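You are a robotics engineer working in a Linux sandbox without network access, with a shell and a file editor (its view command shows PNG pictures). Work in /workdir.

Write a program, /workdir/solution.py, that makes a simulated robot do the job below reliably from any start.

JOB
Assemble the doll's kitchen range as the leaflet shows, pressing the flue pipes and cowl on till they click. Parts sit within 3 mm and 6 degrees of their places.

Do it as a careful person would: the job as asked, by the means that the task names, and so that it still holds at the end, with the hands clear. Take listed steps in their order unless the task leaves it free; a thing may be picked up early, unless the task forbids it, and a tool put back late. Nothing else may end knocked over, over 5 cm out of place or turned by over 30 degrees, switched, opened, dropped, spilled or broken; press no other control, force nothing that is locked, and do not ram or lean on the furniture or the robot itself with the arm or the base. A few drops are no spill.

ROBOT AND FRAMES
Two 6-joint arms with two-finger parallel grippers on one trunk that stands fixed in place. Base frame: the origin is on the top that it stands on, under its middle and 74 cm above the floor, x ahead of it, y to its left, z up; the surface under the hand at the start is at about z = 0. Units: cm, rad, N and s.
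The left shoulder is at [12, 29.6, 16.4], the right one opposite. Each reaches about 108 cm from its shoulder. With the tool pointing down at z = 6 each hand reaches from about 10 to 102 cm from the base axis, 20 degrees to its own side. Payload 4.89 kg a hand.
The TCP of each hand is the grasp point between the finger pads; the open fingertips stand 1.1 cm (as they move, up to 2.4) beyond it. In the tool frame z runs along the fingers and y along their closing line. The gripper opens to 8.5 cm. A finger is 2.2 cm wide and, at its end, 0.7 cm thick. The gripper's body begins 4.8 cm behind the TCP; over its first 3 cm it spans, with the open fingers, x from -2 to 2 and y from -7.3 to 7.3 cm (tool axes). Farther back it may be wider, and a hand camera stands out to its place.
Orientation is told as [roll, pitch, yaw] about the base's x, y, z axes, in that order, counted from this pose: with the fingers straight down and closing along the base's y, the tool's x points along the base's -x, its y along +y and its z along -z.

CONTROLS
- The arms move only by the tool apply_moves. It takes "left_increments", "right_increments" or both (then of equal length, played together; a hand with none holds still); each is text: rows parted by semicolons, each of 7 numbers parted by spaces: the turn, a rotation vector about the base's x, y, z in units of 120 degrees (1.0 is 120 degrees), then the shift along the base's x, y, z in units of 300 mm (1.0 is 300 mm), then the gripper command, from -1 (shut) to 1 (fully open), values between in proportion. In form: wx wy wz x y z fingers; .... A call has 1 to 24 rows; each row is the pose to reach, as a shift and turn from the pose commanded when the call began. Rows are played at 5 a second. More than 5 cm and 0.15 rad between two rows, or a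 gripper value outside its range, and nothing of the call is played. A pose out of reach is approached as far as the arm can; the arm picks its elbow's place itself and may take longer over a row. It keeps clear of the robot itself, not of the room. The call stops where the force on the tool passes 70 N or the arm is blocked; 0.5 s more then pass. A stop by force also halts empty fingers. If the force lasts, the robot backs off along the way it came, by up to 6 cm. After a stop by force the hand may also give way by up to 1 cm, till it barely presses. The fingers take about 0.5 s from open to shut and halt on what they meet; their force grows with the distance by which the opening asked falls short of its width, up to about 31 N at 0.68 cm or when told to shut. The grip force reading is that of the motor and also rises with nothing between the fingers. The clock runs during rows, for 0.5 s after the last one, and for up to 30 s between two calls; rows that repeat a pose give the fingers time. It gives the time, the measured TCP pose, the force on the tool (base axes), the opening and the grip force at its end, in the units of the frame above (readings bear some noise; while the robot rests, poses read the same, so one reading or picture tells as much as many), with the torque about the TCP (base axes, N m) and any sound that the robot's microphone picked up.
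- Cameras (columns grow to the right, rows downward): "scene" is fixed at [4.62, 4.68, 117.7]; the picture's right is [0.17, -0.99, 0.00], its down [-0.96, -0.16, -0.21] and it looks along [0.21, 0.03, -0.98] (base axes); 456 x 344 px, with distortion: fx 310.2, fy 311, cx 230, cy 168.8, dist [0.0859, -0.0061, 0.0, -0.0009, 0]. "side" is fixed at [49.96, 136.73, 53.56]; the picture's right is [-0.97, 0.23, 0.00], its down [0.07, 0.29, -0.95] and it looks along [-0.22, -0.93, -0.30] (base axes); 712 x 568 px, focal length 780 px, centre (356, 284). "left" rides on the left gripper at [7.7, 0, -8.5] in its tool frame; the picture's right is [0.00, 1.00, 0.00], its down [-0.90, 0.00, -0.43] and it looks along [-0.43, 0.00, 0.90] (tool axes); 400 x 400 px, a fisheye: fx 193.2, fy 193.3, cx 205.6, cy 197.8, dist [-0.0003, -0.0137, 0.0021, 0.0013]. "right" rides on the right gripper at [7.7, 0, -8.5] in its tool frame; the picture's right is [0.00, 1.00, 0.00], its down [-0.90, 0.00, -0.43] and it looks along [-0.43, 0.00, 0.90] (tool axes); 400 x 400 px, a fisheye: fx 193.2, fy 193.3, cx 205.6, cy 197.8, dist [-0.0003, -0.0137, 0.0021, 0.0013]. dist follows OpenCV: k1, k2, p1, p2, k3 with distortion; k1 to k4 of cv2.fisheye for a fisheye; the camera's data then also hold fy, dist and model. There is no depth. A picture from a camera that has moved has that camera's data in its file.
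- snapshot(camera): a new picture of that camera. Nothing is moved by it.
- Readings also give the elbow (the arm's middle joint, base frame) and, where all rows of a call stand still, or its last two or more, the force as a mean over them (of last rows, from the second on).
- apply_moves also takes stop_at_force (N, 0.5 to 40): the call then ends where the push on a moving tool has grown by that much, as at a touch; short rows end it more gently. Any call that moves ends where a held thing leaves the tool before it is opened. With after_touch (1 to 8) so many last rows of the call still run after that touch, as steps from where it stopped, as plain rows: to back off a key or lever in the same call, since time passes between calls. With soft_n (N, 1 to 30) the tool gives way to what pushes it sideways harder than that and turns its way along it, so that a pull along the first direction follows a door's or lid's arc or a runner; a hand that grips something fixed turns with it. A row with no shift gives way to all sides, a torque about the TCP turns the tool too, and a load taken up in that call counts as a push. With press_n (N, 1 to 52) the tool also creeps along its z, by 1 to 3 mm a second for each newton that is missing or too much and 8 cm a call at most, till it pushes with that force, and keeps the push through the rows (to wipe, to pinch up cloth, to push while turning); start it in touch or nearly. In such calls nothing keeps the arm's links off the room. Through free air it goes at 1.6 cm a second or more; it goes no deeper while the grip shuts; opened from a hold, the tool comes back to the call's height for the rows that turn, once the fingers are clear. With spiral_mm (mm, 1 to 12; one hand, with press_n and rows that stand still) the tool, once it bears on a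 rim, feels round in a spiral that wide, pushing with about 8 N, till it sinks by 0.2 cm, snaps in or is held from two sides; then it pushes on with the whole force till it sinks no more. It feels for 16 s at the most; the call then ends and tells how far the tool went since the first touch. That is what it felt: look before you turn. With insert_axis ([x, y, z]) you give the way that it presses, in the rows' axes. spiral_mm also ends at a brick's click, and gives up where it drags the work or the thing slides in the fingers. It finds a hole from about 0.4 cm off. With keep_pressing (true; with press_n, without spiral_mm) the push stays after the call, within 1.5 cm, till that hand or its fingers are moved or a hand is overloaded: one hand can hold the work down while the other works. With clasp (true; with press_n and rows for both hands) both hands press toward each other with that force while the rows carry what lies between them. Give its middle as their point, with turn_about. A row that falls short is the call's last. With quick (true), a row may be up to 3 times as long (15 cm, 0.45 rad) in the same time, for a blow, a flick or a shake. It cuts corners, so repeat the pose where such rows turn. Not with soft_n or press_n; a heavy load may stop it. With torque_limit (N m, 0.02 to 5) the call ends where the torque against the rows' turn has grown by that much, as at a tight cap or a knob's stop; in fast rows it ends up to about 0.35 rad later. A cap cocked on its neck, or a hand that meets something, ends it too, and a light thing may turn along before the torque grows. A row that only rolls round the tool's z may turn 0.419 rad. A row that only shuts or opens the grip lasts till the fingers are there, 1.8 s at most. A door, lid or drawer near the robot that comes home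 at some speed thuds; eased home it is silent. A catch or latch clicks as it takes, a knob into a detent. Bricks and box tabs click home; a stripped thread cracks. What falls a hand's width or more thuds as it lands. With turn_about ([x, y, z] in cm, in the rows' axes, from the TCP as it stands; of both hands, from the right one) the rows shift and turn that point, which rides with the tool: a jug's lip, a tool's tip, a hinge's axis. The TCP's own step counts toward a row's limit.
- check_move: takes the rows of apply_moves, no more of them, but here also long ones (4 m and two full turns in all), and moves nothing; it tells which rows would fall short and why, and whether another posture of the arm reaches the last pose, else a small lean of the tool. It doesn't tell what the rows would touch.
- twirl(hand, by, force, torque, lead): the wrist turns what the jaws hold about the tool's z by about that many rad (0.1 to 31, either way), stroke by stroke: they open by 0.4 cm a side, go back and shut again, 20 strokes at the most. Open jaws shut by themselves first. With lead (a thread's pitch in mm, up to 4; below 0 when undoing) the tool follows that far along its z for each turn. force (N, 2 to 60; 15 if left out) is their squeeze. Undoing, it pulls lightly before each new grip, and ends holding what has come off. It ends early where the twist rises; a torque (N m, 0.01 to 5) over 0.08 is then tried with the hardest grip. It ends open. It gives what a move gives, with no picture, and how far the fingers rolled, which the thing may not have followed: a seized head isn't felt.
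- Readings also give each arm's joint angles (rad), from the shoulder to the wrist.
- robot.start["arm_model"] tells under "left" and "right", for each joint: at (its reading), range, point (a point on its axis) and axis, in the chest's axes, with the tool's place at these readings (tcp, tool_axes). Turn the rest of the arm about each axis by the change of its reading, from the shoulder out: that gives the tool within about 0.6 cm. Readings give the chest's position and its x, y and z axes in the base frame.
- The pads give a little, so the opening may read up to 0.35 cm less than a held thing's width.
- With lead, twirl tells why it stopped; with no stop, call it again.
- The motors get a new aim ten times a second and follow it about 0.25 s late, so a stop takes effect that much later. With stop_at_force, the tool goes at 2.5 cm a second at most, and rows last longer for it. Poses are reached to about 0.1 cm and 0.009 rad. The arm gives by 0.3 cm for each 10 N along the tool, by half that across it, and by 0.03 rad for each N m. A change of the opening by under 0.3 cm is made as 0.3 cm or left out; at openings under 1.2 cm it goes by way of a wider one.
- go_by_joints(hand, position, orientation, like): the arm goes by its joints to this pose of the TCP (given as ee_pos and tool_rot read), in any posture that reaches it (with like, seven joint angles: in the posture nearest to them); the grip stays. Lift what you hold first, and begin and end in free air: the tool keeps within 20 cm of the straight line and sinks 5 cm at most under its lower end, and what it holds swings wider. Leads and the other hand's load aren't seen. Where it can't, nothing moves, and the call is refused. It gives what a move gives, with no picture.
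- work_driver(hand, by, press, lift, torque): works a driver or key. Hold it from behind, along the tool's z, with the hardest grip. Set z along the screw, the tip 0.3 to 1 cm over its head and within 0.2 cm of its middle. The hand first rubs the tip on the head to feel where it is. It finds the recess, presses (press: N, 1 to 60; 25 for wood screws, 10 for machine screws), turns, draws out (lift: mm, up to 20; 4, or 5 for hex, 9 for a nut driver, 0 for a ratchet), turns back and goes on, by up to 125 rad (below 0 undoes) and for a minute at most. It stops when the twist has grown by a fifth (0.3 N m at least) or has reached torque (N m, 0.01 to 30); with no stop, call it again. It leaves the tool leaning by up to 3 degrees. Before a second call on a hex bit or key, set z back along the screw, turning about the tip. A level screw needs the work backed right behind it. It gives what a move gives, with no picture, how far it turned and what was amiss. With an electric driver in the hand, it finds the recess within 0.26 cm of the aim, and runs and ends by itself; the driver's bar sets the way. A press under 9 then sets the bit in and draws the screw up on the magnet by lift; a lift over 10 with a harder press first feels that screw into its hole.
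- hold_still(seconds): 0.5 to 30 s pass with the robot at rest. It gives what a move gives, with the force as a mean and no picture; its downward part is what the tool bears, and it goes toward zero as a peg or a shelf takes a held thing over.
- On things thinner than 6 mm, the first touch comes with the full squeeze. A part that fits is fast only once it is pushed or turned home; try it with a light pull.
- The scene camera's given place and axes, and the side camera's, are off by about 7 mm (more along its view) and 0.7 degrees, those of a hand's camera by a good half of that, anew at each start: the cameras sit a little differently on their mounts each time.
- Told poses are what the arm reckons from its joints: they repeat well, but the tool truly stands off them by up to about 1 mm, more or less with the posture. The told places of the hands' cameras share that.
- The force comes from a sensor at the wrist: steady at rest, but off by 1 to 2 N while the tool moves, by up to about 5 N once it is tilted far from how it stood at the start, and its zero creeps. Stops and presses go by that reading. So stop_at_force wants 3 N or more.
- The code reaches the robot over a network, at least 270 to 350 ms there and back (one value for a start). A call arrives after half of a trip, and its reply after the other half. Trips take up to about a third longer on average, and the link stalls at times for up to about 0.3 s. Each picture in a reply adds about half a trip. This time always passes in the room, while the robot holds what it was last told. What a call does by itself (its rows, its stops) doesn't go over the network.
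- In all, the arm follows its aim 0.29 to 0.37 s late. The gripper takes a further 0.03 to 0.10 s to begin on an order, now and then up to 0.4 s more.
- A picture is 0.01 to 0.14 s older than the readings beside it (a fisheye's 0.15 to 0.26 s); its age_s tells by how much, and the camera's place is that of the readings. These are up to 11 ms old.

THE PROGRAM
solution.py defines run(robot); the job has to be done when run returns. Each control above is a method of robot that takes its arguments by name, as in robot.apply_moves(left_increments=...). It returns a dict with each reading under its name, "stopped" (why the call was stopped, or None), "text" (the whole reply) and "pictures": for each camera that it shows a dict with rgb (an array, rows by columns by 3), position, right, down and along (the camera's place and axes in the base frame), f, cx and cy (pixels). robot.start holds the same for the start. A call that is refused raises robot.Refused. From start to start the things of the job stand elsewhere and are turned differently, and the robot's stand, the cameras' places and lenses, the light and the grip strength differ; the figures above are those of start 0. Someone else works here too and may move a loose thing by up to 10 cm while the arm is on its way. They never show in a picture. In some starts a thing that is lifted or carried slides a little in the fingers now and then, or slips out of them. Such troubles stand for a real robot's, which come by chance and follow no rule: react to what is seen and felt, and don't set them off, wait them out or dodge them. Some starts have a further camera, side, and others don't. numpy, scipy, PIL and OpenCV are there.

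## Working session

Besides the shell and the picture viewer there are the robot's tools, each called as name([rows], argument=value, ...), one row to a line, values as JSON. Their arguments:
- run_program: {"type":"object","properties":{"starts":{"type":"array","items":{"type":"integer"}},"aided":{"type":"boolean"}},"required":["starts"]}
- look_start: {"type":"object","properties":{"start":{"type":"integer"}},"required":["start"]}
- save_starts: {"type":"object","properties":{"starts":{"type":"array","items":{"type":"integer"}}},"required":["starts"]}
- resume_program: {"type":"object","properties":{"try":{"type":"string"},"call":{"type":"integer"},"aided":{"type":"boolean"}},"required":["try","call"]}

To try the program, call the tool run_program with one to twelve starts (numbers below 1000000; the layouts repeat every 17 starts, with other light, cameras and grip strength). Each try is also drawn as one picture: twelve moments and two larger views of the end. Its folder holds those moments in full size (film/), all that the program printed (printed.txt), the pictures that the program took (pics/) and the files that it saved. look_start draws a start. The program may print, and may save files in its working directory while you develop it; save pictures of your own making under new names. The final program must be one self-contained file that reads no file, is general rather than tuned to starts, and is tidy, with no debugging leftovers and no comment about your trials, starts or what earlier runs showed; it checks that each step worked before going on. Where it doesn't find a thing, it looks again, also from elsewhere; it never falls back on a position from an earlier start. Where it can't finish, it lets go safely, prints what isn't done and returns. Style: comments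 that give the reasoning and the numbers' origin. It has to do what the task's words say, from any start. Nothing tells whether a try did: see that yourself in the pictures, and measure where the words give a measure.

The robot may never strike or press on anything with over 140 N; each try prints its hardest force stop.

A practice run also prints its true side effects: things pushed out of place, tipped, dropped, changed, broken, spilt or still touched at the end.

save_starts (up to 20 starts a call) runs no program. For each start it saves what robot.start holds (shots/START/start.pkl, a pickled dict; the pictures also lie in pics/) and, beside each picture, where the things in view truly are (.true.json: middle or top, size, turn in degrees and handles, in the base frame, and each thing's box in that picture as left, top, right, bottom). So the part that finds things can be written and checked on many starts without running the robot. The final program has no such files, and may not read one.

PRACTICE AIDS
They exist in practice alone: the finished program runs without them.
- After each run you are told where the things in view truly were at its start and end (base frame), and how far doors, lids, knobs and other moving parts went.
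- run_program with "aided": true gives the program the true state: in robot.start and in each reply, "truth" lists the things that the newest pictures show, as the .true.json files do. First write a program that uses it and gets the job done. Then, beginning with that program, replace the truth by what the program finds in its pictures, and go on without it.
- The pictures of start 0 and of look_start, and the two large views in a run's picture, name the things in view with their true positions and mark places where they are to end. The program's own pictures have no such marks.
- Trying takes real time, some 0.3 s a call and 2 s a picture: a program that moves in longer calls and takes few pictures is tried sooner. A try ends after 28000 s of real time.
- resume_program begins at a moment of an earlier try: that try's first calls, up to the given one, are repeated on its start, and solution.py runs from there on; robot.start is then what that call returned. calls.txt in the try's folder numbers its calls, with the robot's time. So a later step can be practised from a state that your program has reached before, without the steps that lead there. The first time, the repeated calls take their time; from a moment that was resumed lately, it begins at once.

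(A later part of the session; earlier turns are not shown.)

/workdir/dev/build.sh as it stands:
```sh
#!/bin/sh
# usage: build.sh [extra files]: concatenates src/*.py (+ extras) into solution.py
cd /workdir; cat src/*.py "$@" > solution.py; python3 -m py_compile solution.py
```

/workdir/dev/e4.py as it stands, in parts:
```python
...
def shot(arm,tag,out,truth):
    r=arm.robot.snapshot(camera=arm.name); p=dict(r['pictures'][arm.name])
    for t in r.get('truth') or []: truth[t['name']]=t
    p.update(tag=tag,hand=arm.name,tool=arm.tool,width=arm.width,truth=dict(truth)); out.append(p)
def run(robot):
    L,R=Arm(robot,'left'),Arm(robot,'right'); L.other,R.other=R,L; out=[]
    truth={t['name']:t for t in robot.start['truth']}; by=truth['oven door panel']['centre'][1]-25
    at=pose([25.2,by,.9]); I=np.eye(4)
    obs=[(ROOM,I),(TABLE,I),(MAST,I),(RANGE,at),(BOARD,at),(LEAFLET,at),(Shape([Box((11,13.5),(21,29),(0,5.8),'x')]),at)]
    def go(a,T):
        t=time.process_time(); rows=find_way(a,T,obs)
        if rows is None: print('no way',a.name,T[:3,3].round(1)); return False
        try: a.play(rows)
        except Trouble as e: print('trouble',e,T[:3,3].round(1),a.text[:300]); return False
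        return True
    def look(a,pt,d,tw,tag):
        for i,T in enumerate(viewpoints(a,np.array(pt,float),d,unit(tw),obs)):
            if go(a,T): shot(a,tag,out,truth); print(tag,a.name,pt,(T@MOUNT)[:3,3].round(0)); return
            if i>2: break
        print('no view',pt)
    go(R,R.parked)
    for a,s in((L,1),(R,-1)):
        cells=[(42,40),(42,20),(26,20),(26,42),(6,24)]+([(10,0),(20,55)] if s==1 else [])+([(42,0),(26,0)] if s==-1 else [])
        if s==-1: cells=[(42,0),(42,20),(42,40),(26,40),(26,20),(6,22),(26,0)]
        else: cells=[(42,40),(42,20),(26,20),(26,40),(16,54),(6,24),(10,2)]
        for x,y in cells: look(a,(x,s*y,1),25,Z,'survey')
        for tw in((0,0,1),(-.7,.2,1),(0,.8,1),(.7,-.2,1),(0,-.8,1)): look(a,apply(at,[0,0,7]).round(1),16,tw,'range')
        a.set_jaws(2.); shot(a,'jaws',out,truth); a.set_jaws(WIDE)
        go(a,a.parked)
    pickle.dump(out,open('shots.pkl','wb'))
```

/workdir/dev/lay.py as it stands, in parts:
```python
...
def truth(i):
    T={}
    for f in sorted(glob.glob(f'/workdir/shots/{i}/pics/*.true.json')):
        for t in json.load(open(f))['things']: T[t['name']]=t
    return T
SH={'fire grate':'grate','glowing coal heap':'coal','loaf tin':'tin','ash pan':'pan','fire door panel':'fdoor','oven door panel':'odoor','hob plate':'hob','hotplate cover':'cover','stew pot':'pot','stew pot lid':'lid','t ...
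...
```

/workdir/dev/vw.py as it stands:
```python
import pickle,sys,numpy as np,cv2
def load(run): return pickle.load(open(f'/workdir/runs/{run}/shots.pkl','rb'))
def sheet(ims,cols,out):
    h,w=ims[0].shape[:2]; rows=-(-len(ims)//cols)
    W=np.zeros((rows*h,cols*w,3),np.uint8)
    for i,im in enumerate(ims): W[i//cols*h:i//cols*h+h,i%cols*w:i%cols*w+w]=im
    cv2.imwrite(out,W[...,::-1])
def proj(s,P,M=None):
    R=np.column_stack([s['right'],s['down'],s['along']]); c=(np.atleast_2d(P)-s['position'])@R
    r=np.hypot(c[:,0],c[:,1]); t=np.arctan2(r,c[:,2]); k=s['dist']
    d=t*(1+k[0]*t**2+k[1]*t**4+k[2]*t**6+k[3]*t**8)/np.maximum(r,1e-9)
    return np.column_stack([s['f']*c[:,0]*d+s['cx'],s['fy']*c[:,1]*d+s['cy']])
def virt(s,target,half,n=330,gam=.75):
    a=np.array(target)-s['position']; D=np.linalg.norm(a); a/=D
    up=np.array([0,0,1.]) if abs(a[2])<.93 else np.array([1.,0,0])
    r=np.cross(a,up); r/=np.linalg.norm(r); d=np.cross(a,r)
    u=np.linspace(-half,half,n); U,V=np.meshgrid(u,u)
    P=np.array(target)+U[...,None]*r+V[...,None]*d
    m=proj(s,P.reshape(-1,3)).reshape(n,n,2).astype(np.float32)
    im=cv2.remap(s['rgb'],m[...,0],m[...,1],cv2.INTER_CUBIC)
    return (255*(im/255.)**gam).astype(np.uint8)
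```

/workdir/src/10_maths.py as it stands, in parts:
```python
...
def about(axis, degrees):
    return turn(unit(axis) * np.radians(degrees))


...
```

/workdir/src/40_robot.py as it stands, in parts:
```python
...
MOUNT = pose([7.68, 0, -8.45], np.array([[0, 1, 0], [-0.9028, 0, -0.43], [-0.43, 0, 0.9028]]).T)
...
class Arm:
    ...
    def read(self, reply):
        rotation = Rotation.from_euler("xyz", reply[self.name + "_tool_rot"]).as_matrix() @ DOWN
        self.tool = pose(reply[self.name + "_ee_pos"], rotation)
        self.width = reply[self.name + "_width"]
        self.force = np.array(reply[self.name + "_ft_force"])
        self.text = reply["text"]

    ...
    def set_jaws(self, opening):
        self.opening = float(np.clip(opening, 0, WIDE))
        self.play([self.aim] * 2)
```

View /tmp/a.png

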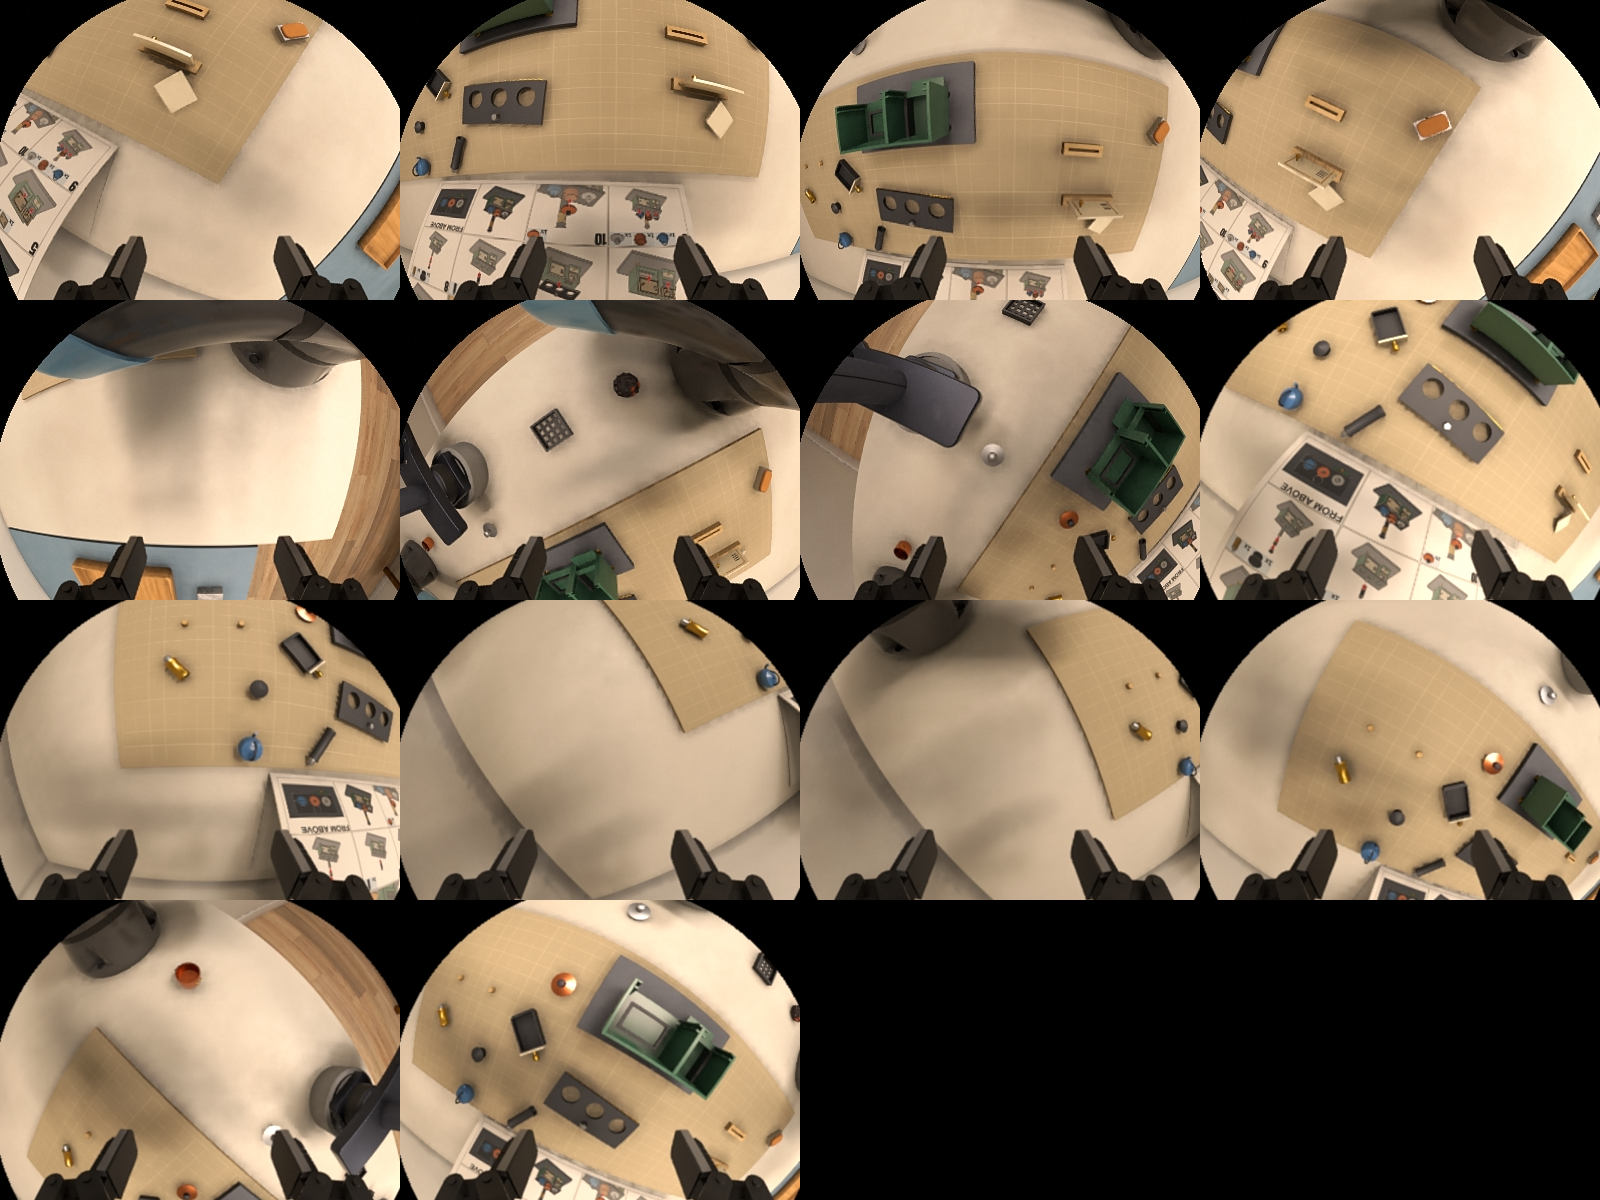

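```bash
cd /workdir && python3 - <<'E'
s=open('dev/e4.py').read()
s=s.replace("shot(a,tag,out,truth); print(tag,a.name,pt,(T@MOUNT)[:3,3].round(0)); return","shot(a,tag,out,truth); return")
s=s.replace("        a.set_jaws(2.)","""        rg=np.random.default_rng(int(abs(by)+5*s+7))
        for n,t in sorted(truth.items(),key=lambda k:k[1]['centre'][1]*s):
            if n.startswith('range') or 'board' in n or (t['centre'][1]-by>0)!=(s>0): continue
            b=rg.uniform(0,360)
            for k in (0,120): look(a,truth[n]['centre'],17,about(Z,b+k)@about(Y,25)@Z,'close:'+n)
        a.set_jaws(2.)""")
open('dev/e4.py','w').write(s)
E
dev/build.sh dev/e4.py
```

```text
(no output)
```

run_program(starts=[34,18,20,38,22,25,27,45,29,30,31,49], aided=true)

```text
start 34: the program ran to its end; ended at 216 s after 114 calls; force stops 0; side effects: none; picture: runs/009_start34/film.png
truly, at the start (base frame, cm): fire grate middle [18.4, 20.5, 1.6], turned 178.0 degrees; glowing coal heap middle [22.4, 37.9, 1.8], turned -165.0 degrees; loaf tin middle [2.7, 26.9, 1.1], turned 163.0 degrees; ash pan middle [28.0, 25.8, 1.8], turned 50.0 degrees; fire door panel middle [38.4, 39.8, 1.3], turned -114.0 degrees; oven door panel middle [37.0, 32.0, 3.7], turned -90.0 degrees; hob plate middle [39.1, 19.5, 1.9], turned -90.0 degrees; hotplate cover middle [10.4, -16.1, 1.1], turned 139.0 degrees; stew pot middle [23.2, -30.3, 2.2], turned 165.0 degrees; stew pot lid middle [9.9, 10.8, 1.0], turned -76.0 degrees; tiny kettle middle [43.6, 5.9, 3.0], turned -128.0 degrees; long flue pipe middle [38.9, -2.9, 1.7], turned -162.0 degrees; brass flue pipe middle [34.6, -16.3, 1.7], turned -116.0 degrees; flue cowl middle [41.4, -13.8, 2.0], turned -12.0 degrees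; range leaflet middle [61.4, 2.4, 13.3], turned -90.0 degrees; beige project board middle [33.5, 7.0, 1.1], turned -90.0 degrees
truly, at the end (base frame, cm): fire grate middle [18.4, 20.5, 1.6], turned 178.0 degrees; glowing coal heap middle [22.4, 37.9, 1.8], turned -165.0 degrees; loaf tin middle [2.7, 26.9, 1.1], turned 163.0 degrees; ash pan middle [28.0, 25.8, 1.8], turned 50.0 degrees; fire door panel middle [38.4, 39.8, 1.3], turned -114.0 degrees; oven door panel middle [37.0, 32.0, 3.7], turned -90.0 degrees; hob plate middle [39.1, 19.5, 1.9], turned -90.0 degrees; hotplate cover middle [10.4, -16.1, 1.1], turned 139.0 degrees; stew pot middle [23.2, -30.3, 2.2], turned 165.0 degrees; stew pot lid middle [9.9, 10.8, 1.0], turned -76.0 degrees; tiny kettle middle [43.6, 5.9, 3.0], turned -128.0 degrees; long flue pipe middle [38.9, -2.9, 1.7], turned -162.0 degrees; brass flue pipe middle [34.6, -16.3, 1.7], turned -116.0 degrees; flue cowl middle [41.4, -13.8, 2.0], turned -12.0 degrees
no view [37.0, 32.0, 3.7]
no view [37.0, 32.0, 3.7]

start 18: the program ran to its end; ended at 220 s after 113 calls; force stops 0; side effects: none; picture: runs/009_start18/film.png
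truly, at the start (base frame, cm): fire grate middle [17.6, 17.1, 1.6], turned -61.0 degrees; glowing coal heap middle [18.5, 31.2, 1.8], turned -117.0 degrees; loaf tin middle [24.5, 19.7, 2.0], turned -163.0 degrees; ash pan middle [37.0, 0.8, 1.8], turned -28.0 degrees; fire door panel middle [44.5, 23.3, 1.3], turned 32.0 degrees; oven door panel middle [37.0, 27.0, 3.7], turned -90.0 degrees; hob plate middle [39.1, 14.5, 1.9], turned -90.0 degrees; hotplate cover middle [8.9, 8.5, 1.1], turned 109.0 degrees; stew pot middle [24.2, -24.1, 2.2], turned -55.0 degrees; stew pot lid middle [16.1, -30.9, 1.2], turned 63.0 degrees; tiny kettle middle [27.6, -18.5, 3.0], turned 19.0 degrees; long flue pipe middle [44.0, -8.9, 1.7], turned -144.0 degrees; brass flue pipe middle [33.4, -22.6, 1.7], turned 138.0 degrees; flue cowl middle [43.5, -2.9, 2.0], turned 80.0 degrees; range leaflet middle [61.5, 6.0, 13.3], turned -90.0 degrees; beige project board middle [33.5, 2.0, 1.1], turned -90.0 degrees
truly, at the end (base frame, cm): fire grate middle [17.6, 17.1, 1.6], turned -61.0 degrees; glowing coal heap middle [18.5, 31.2, 1.8], turned -117.0 degrees; loaf tin middle [24.5, 19.7, 2.0], turned -163.0 degrees; ash pan middle [37.0, 0.8, 1.8], turned -28.0 degrees; fire door panel middle [44.5, 23.3, 1.3], turned 32.0 degrees; oven door panel middle [37.0, 27.0, 3.7], turned -90.0 degrees; hob plate middle [39.1, 14.5, 1.9], turned -90.0 degrees; stew pot middle [25.1, -25.6, 2.2], turned -42.0 degrees; stew pot lid middle [16.1, -30.9, 1.2], turned 63.0 degrees; tiny kettle middle [27.6, -18.5, 3.0], turned 19.0 degrees; long flue pipe middle [44.0, -8.9, 1.7], turned -144.0 degrees; brass flue pipe middle [33.4, -22.6, 1.7], turned 138.0 degrees; flue cowl middle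 [43.5, -2.9, 2.0], turned 80.0 degrees
no view [37.0, 27.0, 3.7]
no view (26, 0, 1)

start 20: the program ran to its end; ended at 214 s after 117 calls; force stops 0; side effects: none; picture: runs/009_start20/film.png
truly, at the start (base frame, cm): fire grate middle [12.0, 24.6, 0.7], turned 39.0 degrees; glowing coal heap middle [21.7, 47.9, 0.9], turned -129.0 degrees; loaf tin middle [9.4, 16.9, 1.1], turned 34.0 degrees; ash pan middle [37.8, -5.3, 1.8], turned 46.0 degrees; fire door panel middle [41.3, 33.0, 1.3], turned -165.0 degrees; oven door panel middle [37.0, 32.0, 3.7], turned -90.0 degrees; hob plate middle [38.9, 13.8, 1.9], turned -15.0 degrees; hotplate cover middle [18.5, -23.6, 2.0], turned 37.0 degrees; stew pot middle [19.6, -33.0, 1.7], turned -56.0 degrees; stew pot lid middle [25.8, -16.5, 1.9], turned 35.0 degrees; tiny kettle middle [44.8, 3.7, 3.0], turned -111.0 degrees; long flue pipe middle [43.7, -14.5, 1.7], turned 84.0 degrees; brass flue pipe middle [39.2, -21.1, 1.7], turned 153.0 degrees; flue cowl middle [45.6, -2.1, 2.0], turned 99.0 degrees; range leaflet middle [61.0, 8.4, 13.3], turned -92.0 degrees; beige project board middle [33.5, 7.0, 1.1], turned -90.0 degrees
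truly, at the end (base frame, cm): fire grate middle [12.0, 24.6, 0.7], turned 39.0 degrees; glowing coal heap middle [21.7, 47.9, 0.9], turned -129.0 degrees; loaf tin middle [9.4, 16.9, 1.1], turned 34.0 degrees; ash pan middle [37.8, -5.3, 1.8], turned 46.0 degrees; fire door panel middle [41.3, 33.0, 1.3], turned -165.0 degrees; oven door panel middle [37.0, 32.0, 3.7], turned -90.0 degrees; hob plate middle [38.9, 13.8, 1.9], turned -15.0 degrees; hotplate cover middle [18.5, -23.6, 2.0], turned 37.0 degrees; stew pot middle [19.6, -33.0, 1.7], turned -56.0 degrees; stew pot lid middle [25.8, -16.5, 1.9], turned 35.0 degrees; tiny kettle middle [44.8, 3.7, 3.0], turned -111.0 degrees; long flue pipe middle [43.7, -14.5, 1.7], turned 84.0 degrees; brass flue pipe middle [39.2, -21.1, 1.7], turned 153.0 degrees; flue cowl middle [45.6, -2.1, 2.0], turned 99.0 degrees
no view [37.0, 32.0, 3.7]

start 38: the program ran to its end; ended at 228 s after 119 calls; force stops 0; side effects: none; picture: runs/009_start38/film.png
truly, at the start (base frame, cm): fire grate middle [12.8, 8.5, 0.7], turned 136.0 degrees; glowing coal heap middle [7.3, 24.0, 0.9], turned -34.0 degrees; loaf tin middle [18.8, 43.9, 2.0], turned 61.0 degrees; ash pan middle [37.2, -5.2, 1.8], turned -101.0 degrees; fire door panel middle [42.0, 36.7, 1.3], turned -18.0 degrees; oven door panel middle [37.0, 32.0, 3.7], turned -90.0 degrees; hob plate middle [45.6, 10.4, 1.9], turned 92.0 degrees; hotplate cover middle [21.6, -33.2, 1.5], turned -21.0 degrees; stew pot middle [22.5, -6.1, 2.2], turned 8.0 degrees; stew pot lid middle [4.7, -21.1, 1.0], turned -165.0 degrees; tiny kettle middle [47.0, -6.9, 3.0], turned 84.0 degrees; long flue pipe middle [39.1, 6.9, 1.7], turned 160.0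 degrees; brass flue pipe middle [39.3, -20.8, 1.7], turned -116.0 degrees; flue cowl middle [28.7, -14.3, 2.0], turned 175.0 degrees; range leaflet middle [60.7, 6.9, 13.3], turned -91.0 degrees
truly, at the end (base frame, cm): loaf tin middle [18.8, 43.9, 2.0], turned 61.0 degrees; ash pan middle [37.2, -5.2, 1.8], turned -101.0 degrees; fire door panel middle [42.0, 36.7, 1.3], turned -18.0 degrees; oven door panel middle [37.0, 32.0, 3.7], turned -90.0 degrees; hob plate middle [45.6, 10.4, 1.9], turned 92.0 degrees; hotplate cover middle [21.6, -33.2, 1.5], turned -21.0 degrees; stew pot middle [22.5, -6.1, 2.2], turned 8.0 degrees; tiny kettle middle [47.0, -6.9, 3.0], turned 84.0 degrees; long flue pipe middle [39.1, 6.9, 1.7], turned 160.0 degrees; brass flue pipe middle [39.3, -20.8, 1.7], turned -116.0 degrees; flue cowl middle [28.7, -14.3, 2.0], turned 175.0 degrees
no view [37.0, 32.0, 3.7]

start 22: the program ran to its end; ended at 215 s after 115 calls; force stops 0; side effects: none; picture: runs/009_start22/film.png
truly, at the start (base frame, cm): fire grate middle [9.6, 8.1, 0.7], turned -73.0 degrees; glowing coal heap middle [27.3, 29.9, 1.8], turned 82.0 degrees; loaf tin middle [20.6, 31.9, 2.0], turned -25.0 degrees; ash pan middle [39.3, -5.2, 1.8], turned -55.0 degrees; fire door panel middle [31.2, 26.2, 1.3], turned -158.0 degrees; oven door panel middle [37.0, 22.0, 3.7], turned -90.0 degrees; hob plate middle [43.6, 12.8, 1.9], turned 97.0 degrees; hotplate cover middle [11.2, -13.5, 1.1], turned -179.0 degrees; stew pot middle [24.2, -27.2, 2.2], turned 149.0 degrees; stew pot lid middle [5.4, -9.7, 1.0], turned 0.0 degrees; tiny kettle middle [32.8, -13.7, 3.0], turned 94.0 degrees; long flue pipe middle [41.4, -23.5, 1.7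], turned 130.0 degrees; brass flue pipe middle [42.0, -27.1, 1.7], turned -167.0 degrees; flue cowl middle [46.1, -7.7, 2.0], turned 135.0 degrees; range leaflet middle [60.2, 1.8, 13.3], turned -89.0 degrees; beige project board middle [33.5, -3.0, 1.1], turned -90.0 degrees
truly, at the end (base frame, cm): fire grate middle [9.6, 8.1, 0.7], turned -73.0 degrees; glowing coal heap middle [27.3, 29.9, 1.8], turned 82.0 degrees; loaf tin middle [20.6, 31.9, 2.0], turned -25.0 degrees; ash pan middle [39.3, -5.2, 1.8], turned -55.0 degrees; fire door panel middle [31.2, 26.2, 1.3], turned -158.0 degrees; oven door panel middle [37.0, 22.0, 3.7], turned -90.0 degrees; hob plate middle [43.6, 12.8, 1.9], turned 97.0 degrees; hotplate cover middle [11.2, -13.5, 1.1], turned -179.0 degrees; stew pot middle [24.2, -27.2, 2.2], turned 149.0 degrees; stew pot lid middle [5.4, -9.7, 1.0], turned 0.0 degrees; tiny kettle middle [32.8, -13.7, 3.0], turned 94.0 degrees; long flue pipe middle [41.4, -23.5, 1.7], turned 130.0 degrees; brass flue pipe middle [42.0, -27.1, 1.7], turned -167.0 degrees; flue cowl middle [46.1, -7.7, 2.0], turned 135.0 degrees
no view (26, 0, 1)
no way right [ -4.2 -13.8   5.8]

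start 25: the program ran to its end; ended at 216 s after 116 calls; force stops 0; side effects: none; picture: runs/009_start25/film.png
truly, at the start (base frame, cm): fire grate middle [16.2, 20.1, 1.3], turned 128.0 degrees; glowing coal heap middle [18.1, 25.9, 1.8], turned 179.0 degrees; loaf tin middle [27.2, 22.6, 2.0], turned -55.0 degrees; ash pan middle [28.5, 4.1, 1.8], turned 115.0 degrees; fire door panel middle [32.6, 15.7, 1.3], turned 121.0 degrees; oven door panel middle [37.0, 12.0, 3.7], turned -90.0 degrees; hob plate middle [40.2, -6.7, 1.9], turned 93.0 degrees; hotplate cover middle [7.0, -13.2, 1.1], turned 131.0 degrees; stew pot middle [20.0, -31.9, 2.2], turned -46.0 degrees; stew pot lid middle [13.0, -19.3, 1.0], turned -15.0 degrees; tiny kettle middle [29.6, -32.7, 3.0], turned 8.0 degrees; long flue pipe middle [38.0, -26.8, 1.7], turned 132.0 degrees; brass flue pipe middle [38.2, -47.5, 1.7], turned 114.0 degrees; flue cowl middle [46.4, -17.5, 2.0], turned 113.0 degrees; range leaflet middle [60.4, -16.8, 13.3], turned -92.0 degrees; beige project board middle [33.5, -13.0, 1.1], turned -90.0 degrees
truly, at the end (base frame, cm): fire grate middle [16.2, 20.1, 1.3], turned 128.0 degrees; glowing coal heap middle [18.1, 25.9, 1.8], turned 179.0 degrees; loaf tin middle [27.2, 22.6, 2.0], turned -55.0 degrees; ash pan middle [28.5, 4.1, 1.8], turned 115.0 degrees; fire door panel middle [32.6, 15.7, 1.3], turned 121.0 degrees; oven door panel middle [37.0, 12.0, 3.7], turned -90.0 degrees; hob plate middle [45.2, -2.2, 1.9], turned 105.0 degrees; hotplate cover middle [7.0, -13.2, 1.1], turned 131.0 degrees; stew pot middle [20.0, -31.9, 2.2], turned -46.0 degrees; stew pot lid middle [13.0, -19.3, 1.0], turned -15.0 degrees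; tiny kettle middle [29.6, -32.7, 3.0], turned 8.0 degrees; long flue pipe middle [38.0, -26.8, 1.7], turned 132.0 degrees; brass flue pipe middle [38.2, -47.5, 1.7], turned 114.0 degrees; flue cowl middle [46.4, -17.5, 2.0], turned 113.0 degrees
no view [37.0, 12.0, 3.7]
no way right [  5.2 -14.1   7.6]

start 27: the program ran to its end; ended at 220 s after 113 calls; force stops 0; side effects: none; picture: runs/009_start27/film.png
truly, at the start (base frame, cm): fire grate middle [11.0, 11.6, 0.7], turned 104.0 degrees; glowing coal heap middle [6.2, 24.6, 0.9], turned 39.0 degrees; loaf tin middle [20.1, 36.3, 2.0], turned -166.0 degrees; ash pan middle [38.8, 23.7, 1.8], turned 90.0 degrees; fire door panel middle [46.1, 31.8, 1.3], turned 67.0 degrees; oven door panel middle [37.0, 32.0, 3.7], turned -90.0 degrees; hob plate middle [41.4, 1.2, 1.9], turned -64.0 degrees; hotplate cover middle [23.0, -11.6, 2.0], turned 8.0 degrees; stew pot middle [21.3, -30.1, 2.2], turned -105.0 degrees; stew pot lid middle [12.4, -5.5, 1.0], turned 55.0 degrees; tiny kettle middle [43.1, -14.9, 3.0], turned 7.0 degrees; long flue pipe middle [45.8, -10.0, 1.7], turned -139.0 degrees; brass flue pipe middle [36.6, -19.7, 1.7], turned 139.0 degrees; flue cowl middle [32.9, 13.3, 2.0], turned -7.0 degrees; range leaflet middle [60.9, 4.9, 13.3], turned -90.0 degrees; beige project board middle [33.5, 7.0, 1.1], turned -90.0 degrees
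truly, at the end (base frame, cm): fire grate middle [11.0, 11.6, 0.7], turned 104.0 degrees; glowing coal heap middle [6.2, 24.6, 0.9], turned 39.0 degrees; loaf tin middle [20.1, 36.3, 2.0], turned -166.0 degrees; ash pan middle [38.8, 23.7, 1.8], turned 90.0 degrees; fire door panel middle [46.1, 31.8, 1.3], turned 67.0 degrees; oven door panel middle [37.0, 32.0, 3.7], turned -90.0 degrees; hob plate middle [41.4, 1.2, 1.9], turned -64.0 degrees; hotplate cover middle [23.0, -11.6, 2.0], turned 8.0 degrees; stew pot middle [21.3, -30.1, 2.2], turned -105.0 degrees; stew pot lid middle [12.4, -5.5, 1.0], turned 55.0 degrees; tiny kettle middle [43.1, -14.9, 3.0], turned 7.0 degrees; long flue pipe middle [45.8, -10.0, 1.7], turned -139.0 degrees; brass flue pipe middle [36.6, -19.7, 1.7], turned 139.0 degrees; flue cowl middle [32.9, 13.3, 2.0], turned -7.0 degrees
no view [37.0, 32.0, 3.7]
no view [37.0, 32.0, 3.7]
no way right [11.7  5.   5.6]

start 45: the program ran to its end; ended at 222 s after 116 calls; force stops 0; side effects: none; picture: runs/009_start45/film.png
truly, at the start (base frame, cm): fire grate middle [25.6, 20.4, 1.6], turned -90.0 degrees; glowing coal heap middle [16.7, 32.4, 1.4], turned -36.0 degrees; loaf tin middle [15.3, 21.6, 1.5], turned 33.0 degrees; ash pan middle [39.2, 0.2, 1.8], turned -55.0 degrees; fire door panel middle [44.8, 38.3, 1.3], turned 87.0 degrees; oven door panel middle [37.0, 32.0, 3.7], turned -90.0 degrees; hob plate middle [38.0, 14.6, 1.9], turned -60.0 degrees; hotplate cover middle [20.5, -33.2, 1.5], turned -10.0 degrees; stew pot middle [26.1, -28.3, 2.2], turned 125.0 degrees; stew pot lid middle [24.1, -17.9, 1.9], turned -75.0 degrees; tiny kettle middle [45.4, -8.0, 3.0], turned 18.0 degrees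; long flue pipe middle [32.9, -5.1, 1.7], turned 169.0 degrees; brass flue pipe middle [33.8, -28.0, 1.7], turned 116.0 degrees; flue cowl middle [28.1, -10.4, 2.0], turned -11.0 degrees; range leaflet middle [61.1, -3.2, 13.3], turned -92.0 degrees; beige project board middle [33.5, 7.0, 1.1], turned -90.0 degrees
truly, at the end (base frame, cm): fire grate middle [25.6, 20.4, 1.6], turned -90.0 degrees; glowing coal heap middle [16.7, 32.4, 1.4], turned -36.0 degrees; loaf tin middle [15.3, 21.6, 1.5], turned 33.0 degrees; ash pan middle [39.2, 0.2, 1.8], turned -55.0 degrees; fire door panel middle [44.8, 38.3, 1.3], turned 87.0 degrees; oven door panel middle [37.0, 32.0, 3.7], turned -90.0 degrees; hob plate middle [38.0, 14.6, 1.9], turned -60.0 degrees; hotplate cover middle [20.5, -33.2, 1.5], turned -10.0 degrees; stew pot middle [26.1, -28.3, 2.2], turned 125.0 degrees; stew pot lid middle [24.1, -17.9, 1.9], turned -75.0 degrees; tiny kettle middle [45.4, -8.0, 3.0], turned 18.0 degrees; long flue pipe middle [33.1, 2.0, 1.7], turned 169.0 degrees; brass flue pipe middle [33.8, -28.0, 1.7], turned 116.0 degrees; flue cowl middle [28.1, -10.4, 2.0], turned -11.0 degrees
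no view [37.0, 32.0, 3.7]

start 29: the program ran to its end; ended at 217 s after 114 calls; force stops 0; side effects: none; picture: runs/009_start29/film.png
truly, at the start (base frame, cm): fire grate middle [19.9, 33.8, 1.6], turned -123.0 degrees; glowing coal heap middle [25.4, 23.3, 1.8], turned 151.0 degrees; loaf tin middle [19.1, 24.9, 2.0], turned -4.0 degrees; ash pan middle [30.1, 12.0, 1.8], turned -90.0 degrees; fire door panel middle [41.7, 24.6, 1.3], turned -115.0 degrees; oven door panel middle [37.0, 22.0, 3.7], turned -90.0 degrees; hob plate middle [39.1, 9.5, 1.9], turned -90.0 degrees; hotplate cover middle [13.9, -7.1, 1.1], turned 97.0 degrees; stew pot middle [12.7, -16.3, 1.3], turned -41.0 degrees; stew pot lid middle [21.2, -27.1, 1.9], turned -25.0 degrees; tiny kettle middle [36.9, -2.7, 3.0], turned 87.0 degrees; long flue pipe middle [31.8, -10.0, 1.7], turned 149.0 degrees; brass flue pipe middle [27.4, -29.1, 1.7], turned 100.0 degrees; flue cowl middle [39.9, -14.4, 2.0], turned 138.0 degrees; range leaflet middle [61.4, -4.3, 13.3], turned -90.0 degrees; beige project board middle [33.5, -3.0, 1.1], turned -90.0 degrees
truly, at the end (base frame, cm): fire grate middle [19.9, 33.8, 1.6], turned -123.0 degrees; glowing coal heap middle [25.4, 23.3, 1.8], turned 151.0 degrees; loaf tin middle [19.1, 24.9, 2.0], turned -4.0 degrees; ash pan middle [30.1, 12.0, 1.8], turned -90.0 degrees; fire door panel middle [41.7, 24.6, 1.3], turned -115.0 degrees; oven door panel middle [37.0, 22.0, 3.7], turned -90.0 degrees; hob plate middle [39.1, 9.5, 1.9], turned -90.0 degrees; hotplate cover middle [13.9, -7.1, 1.1], turned 97.0 degrees; stew pot middle [12.7, -16.3, 1.3], turned -41.0 degrees; stew pot lid middle [21.2, -27.1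, 1.9], turned -25.0 degrees; tiny kettle middle [36.9, -2.7, 3.0], turned 87.0 degrees; long flue pipe middle [31.8, -10.0, 1.7], turned 149.0 degrees; brass flue pipe middle [27.4, -29.1, 1.7], turned 100.0 degrees; flue cowl middle [39.9, -14.4, 2.0], turned 138.0 degrees
no view [37.0, 22.0, 3.7]
no view (26, 0, 1)

start 30: the program ran to its end; ended at 222 s after 113 calls; force stops 0; side effects: none; picture: runs/009_start30/film.png
truly, at the start (base frame, cm): fire grate middle [10.7, 24.3, 0.7], turned -169.0 degrees; glowing coal heap middle [10.6, 2.3, 0.9], turned -153.0 degrees; loaf tin middle [24.8, 30.0, 2.0], turned -136.0 degrees; ash pan middle [41.0, 19.7, 1.8], turned -85.0 degrees; fire door panel middle [47.8, 25.8, 1.3], turned 31.0 degrees; oven door panel middle [37.0, 27.0, 3.7], turned -90.0 degrees; hob plate middle [38.4, -4.1, 1.9], turned -154.0 degrees; hotplate cover middle [26.2, -25.3, 2.0], turned 84.0 degrees; stew pot middle [17.7, -21.1, 2.2], turned 123.0 degrees; stew pot lid middle [20.0, -30.9, 1.9], turned -136.0 degrees; tiny kettle middle [45.5, 13.3, 3.0], turned -42.0 degrees; long flue pipe middle [33.8, -16.6, 1.7], turned -147.0 degrees; brass flue pipe middle [37.7, -20.5, 1.7], turned 157.0 degrees; flue cowl middle [26.2, -16.9, 2.0], turned 29.0 degrees; range leaflet middle [60.6, 0.9, 13.3], turned -88.0 degrees; beige project board middle [33.5, 2.0, 1.1], turned -90.0 degrees
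truly, at the end (base frame, cm): fire grate middle [10.7, 24.3, 0.7], turned -169.0 degrees; glowing coal heap middle [10.6, 2.3, 0.9], turned -153.0 degrees; loaf tin middle [24.8, 30.0, 2.0], turned -136.0 degrees; ash pan middle [41.0, 19.7, 1.8], turned -85.0 degrees; fire door panel middle [47.8, 25.8, 1.3], turned 31.0 degrees; oven door panel middle [37.0, 27.0, 3.7], turned -90.0 degrees; hob plate middle [38.4, -4.1, 1.9], turned -154.0 degrees; hotplate cover middle [26.2, -25.3, 2.0], turned 84.0 degrees; stew pot middle [17.7, -21.1, 2.2], turned 123.0 degrees; stew pot lid middle [20.0, -30.9, 1.9], turned -136.0 degrees; tiny kettle middle [45.5, 13.3, 3.0], turned -42.0 degrees; long flue pipe middle [33.8, -16.6, 1.7], turned -147.0 degrees; brass flue pipe middle [37.7, -20.5, 1.7], turned 157.0 degrees; flue cowl middle [26.2, -16.9, 2.0], turned 29.0 degrees
no view [37.0, 27.0, 3.7]
no view (26, 0, 1)

start 31: the program ran to its end; ended at 211 s after 116 calls; force stops 0; side effects: none; picture: runs/009_start31/film.png
truly, at the start (base frame, cm): fire grate middle [11.9, 22.5, 0.7], turned 89.0 degrees; glowing coal heap middle [10.6, 0.5, 0.9], turned 33.0 degrees; loaf tin middle [27.4, 44.2, 2.0], turned -169.0 degrees; ash pan middle [38.9, -1.8, 1.8], turned 112.0 degrees; fire door panel middle [45.9, 12.7, 1.3], turned -83.0 degrees; oven door panel middle [37.0, 32.0, 3.7], turned -90.0 degrees; hob plate middle [39.1, 19.5, 1.9], turned -90.0 degrees; hotplate cover middle [23.5, -25.5, 2.0], turned -51.0 degrees; stew pot middle [17.9, -13.3, 2.2], turned -59.0 degrees; stew pot lid middle [16.7, -25.7, 1.5], turned -82.0 degrees; tiny kettle middle [27.1, -8.4, 3.0], turned -113.0 degrees; long flue pipe middle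 [26.8, -14.5, 1.7], turned 104.0 degrees; brass flue pipe middle [29.2, -27.9, 1.7], turned 108.0 degrees; flue cowl middle [39.6, 6.9, 2.0], turned -28.0 degrees; range leaflet middle [59.8, 7.0, 13.3], turned -90.0 degrees; beige project board middle [33.5, 7.0, 1.1], turned -90.0 degrees
truly, at the end (base frame, cm): fire grate middle [11.9, 22.5, 0.7], turned 89.0 degrees; glowing coal heap middle [10.6, 0.5, 0.9], turned 33.0 degrees; loaf tin middle [27.4, 44.2, 2.0], turned -169.0 degrees; ash pan middle [38.9, -1.8, 1.8], turned 112.0 degrees; fire door panel middle [45.9, 12.7, 1.3], turned -83.0 degrees; oven door panel middle [37.0, 32.0, 3.7], turned -90.0 degrees; hob plate middle [39.1, 19.5, 1.9], turned -90.0 degrees; hotplate cover middle [23.5, -25.5, 2.0], turned -51.0 degrees; stew pot middle [17.9, -13.3, 2.2], turned -59.0 degrees; stew pot lid middle [16.7, -25.7, 1.5], turned -82.0 degrees; tiny kettle middle [27.1, -8.4, 3.0], turned -113.0 degrees; long flue pipe middle [26.8, -14.5, 1.7], turned 104.0 degrees; brass flue pipe middle [29.2, -27.9, 1.7], turned 108.0 degrees; flue cowl middle [39.6, 6.9, 2.0], turned -28.0 degrees
no view [37.0, 32.0, 3.7]

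start 49: the program ran to its end; ended at 222 s after 115 calls; force stops 0; side effects: none; picture: runs/009_start49/film.png
truly, at the start (base frame, cm): fire grate middle [16.7, 25.0, 1.4], turned 123.0 degrees; glowing coal heap middle [14.0, 10.2, 0.9], turned -153.0 degrees; loaf tin middle [26.6, 26.8, 2.0], turned 149.0 degrees; ash pan middle [46.6, 3.7, 1.8], turned -175.0 degrees; fire door panel middle [43.5, 21.9, 1.3], turned -89.0 degrees; oven door panel middle [37.0, 22.0, 3.7], turned -90.0 degrees; hob plate middle [35.9, -7.5, 1.9], turned -88.0 degrees; hotplate cover middle [10.0, -0.4, 1.1], turned -120.0 degrees; stew pot middle [10.2, -7.3, 1.3], turned -87.0 degrees; stew pot lid middle [19.6, -40.5, 1.9], turned -12.0 degrees; tiny kettle middle [41.6, -25.4, 3.0], turned -104.0 degrees; long flue pipe middle [32.7, 4.3, 1.7], turned 109.0 degrees; brass flue pipe middle [30.6, -39.5, 1.7], turned 125.0 degrees; flue cowl middle [43.6, -12.7, 2.0], turned 43.0 degrees; range leaflet middle [59.9, 2.4, 13.3], turned -90.0 degrees; beige project board middle [33.5, -3.0, 1.1], turned -90.0 degrees
truly, at the end (base frame, cm): fire grate middle [16.7, 25.0, 1.4], turned 123.0 degrees; glowing coal heap middle [14.0, 10.2, 0.9], turned -153.0 degrees; loaf tin middle [26.6, 26.8, 2.0], turned 149.0 degrees; ash pan middle [46.6, 3.7, 1.8], turned -175.0 degrees; fire door panel middle [43.5, 21.9, 1.3], turned -89.0 degrees; oven door panel middle [37.0, 22.0, 3.7], turned -90.0 degrees; hob plate middle [35.9, -7.5, 1.9], turned -88.0 degrees; hotplate cover middle [10.0, -0.4, 1.1], turned -120.0 degrees; stew pot middle [10.2, -7.3, 1.3], turned -87.0 degrees; stew pot lid middle [19.6, -40.5, 1.9], turned -12.0 degrees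; tiny kettle middle [41.6, -25.4, 3.0], turned -104.0 degrees; long flue pipe middle [32.7, 4.3, 1.7], turned 109.0 degrees; brass flue pipe middle [30.6, -39.5, 1.7], turned 125.0 degrees; flue cowl middle [43.6, -12.7, 2.0], turned 43.0 degrees
no view [37.0, 22.0, 3.7]
no view (26, 0, 1)
```

```bash
cd /workdir && cat > /tmp/v.py <<'E'
from vw import *
import sys,glob
ims=[]
for d in sorted(glob.glob('runs/00[89]_*')):
    S=[s for s in load(d[5:]) if s['tag']=='survey']
    a=S[2]['rgb'][:270].copy(); cv2.putText(a,d[14:],(5,20),0,.6,(255,255,255),2); ims.append(a)
sheet(ims,4,'/tmp/a.png'); print(len(ims))
S=load('009_start34'); print(S[0].keys()); print(S[-1]['truth']['loaf tin'])
E
./py /tmp/v.py
```

```text
16
dict_keys(['position', 'right', 'down', 'along', 'f', 'cx', 'cy', 'fy', 'dist', 'model', 'age_s', 'rgb', 'tag', 'hand', 'tool', 'width', 'truth'])
{'name': 'loaf tin', 'centre': [2.7, 26.9, 1.1], 'size': [4.1, 2.3, 2.1], 'yaw': 163.0, 'tilt': 0, 'foot_top_z': [0.0, 2.1]}
```

View /tmp/a.png

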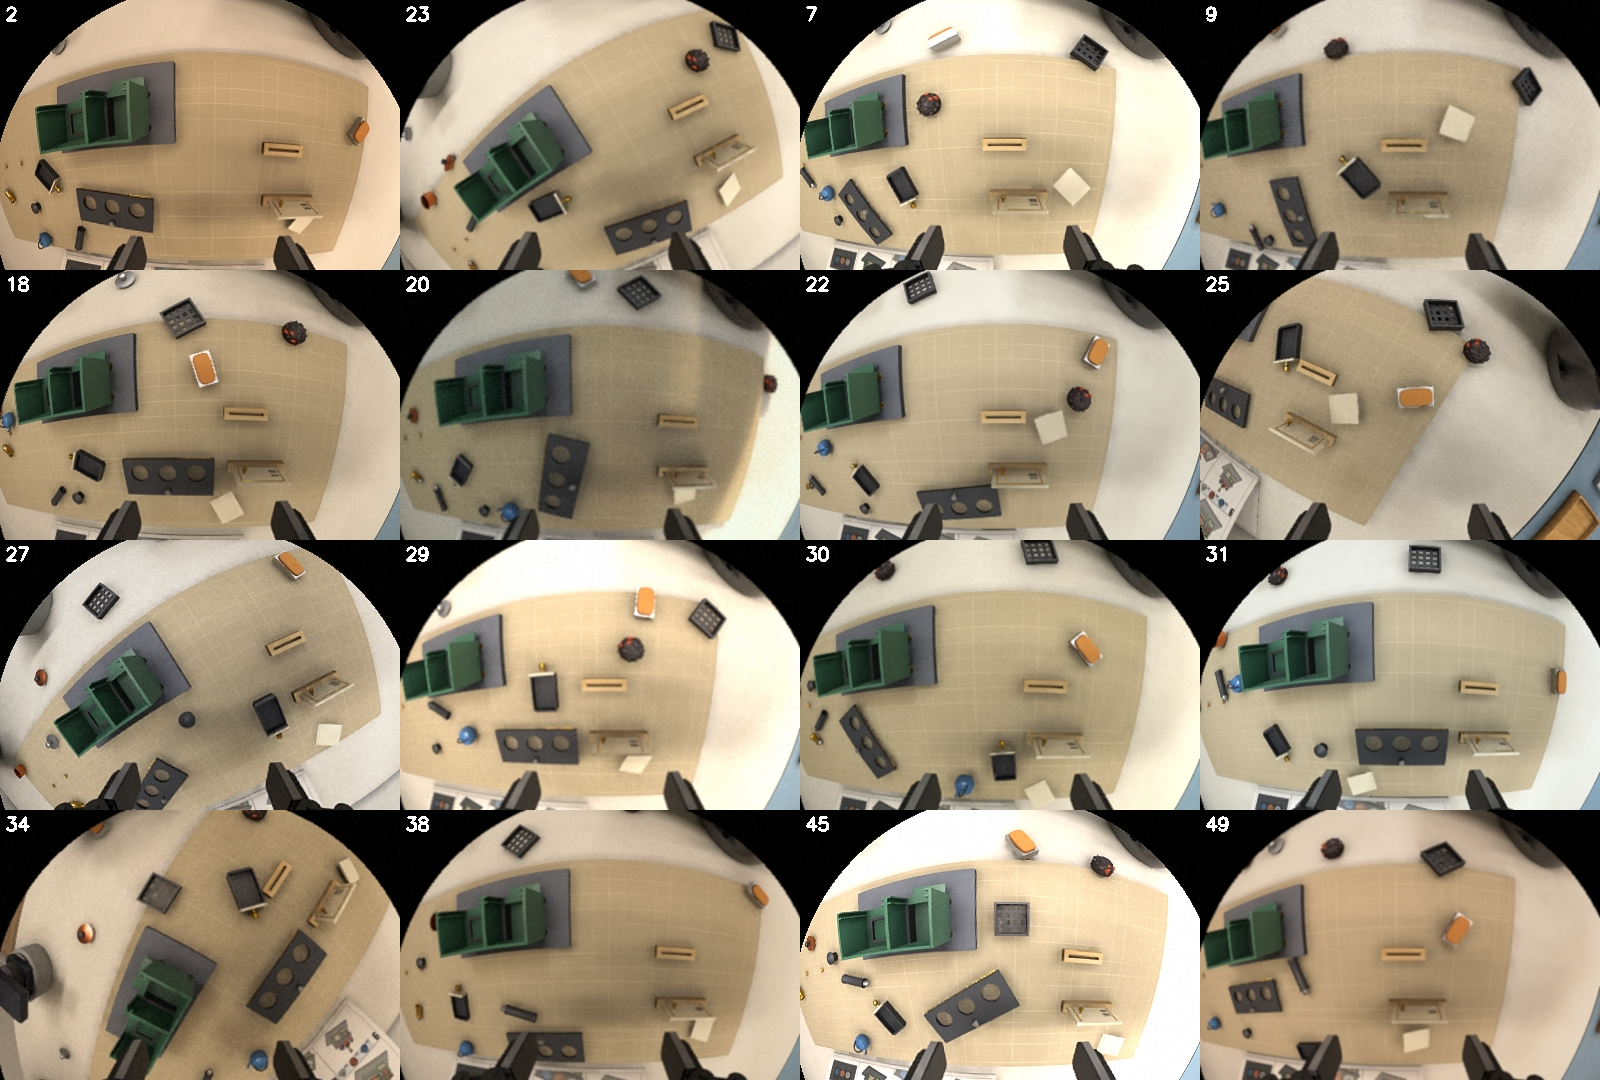

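```bash
cd /workdir && cat > /tmp/v.py <<'E'
from vw import *
from lay import SH
import sys,glob
rows={n:[] for n in SH}
for d in sorted(glob.glob('runs/00[89]_*')):
    S=[s for s in load(d[5:]) if s['tag']=='survey']; T=S[-1]['truth']
    for n in SH:
        c=np.array(T[n]['centre']); 
        def cost(s):
            u=proj(s,c)[0]; return np.linalg.norm(c-s['position'])+100*(u[1]>225 or np.hypot(u[0]-205,u[1]-198)>175 or u[1]<20)
        s=min(S,key=cost); rows[n].append(virt(s,c,7.5 if 'hob' in n else 4.5 if 'oven' in n or 'ash' in n or 'long' in n else 3.3,100,.9))
sheet(sum(rows.values(),[]),16,'/tmp/a.png')
E
./py /tmp/v.py
```

```text
(no output)
```

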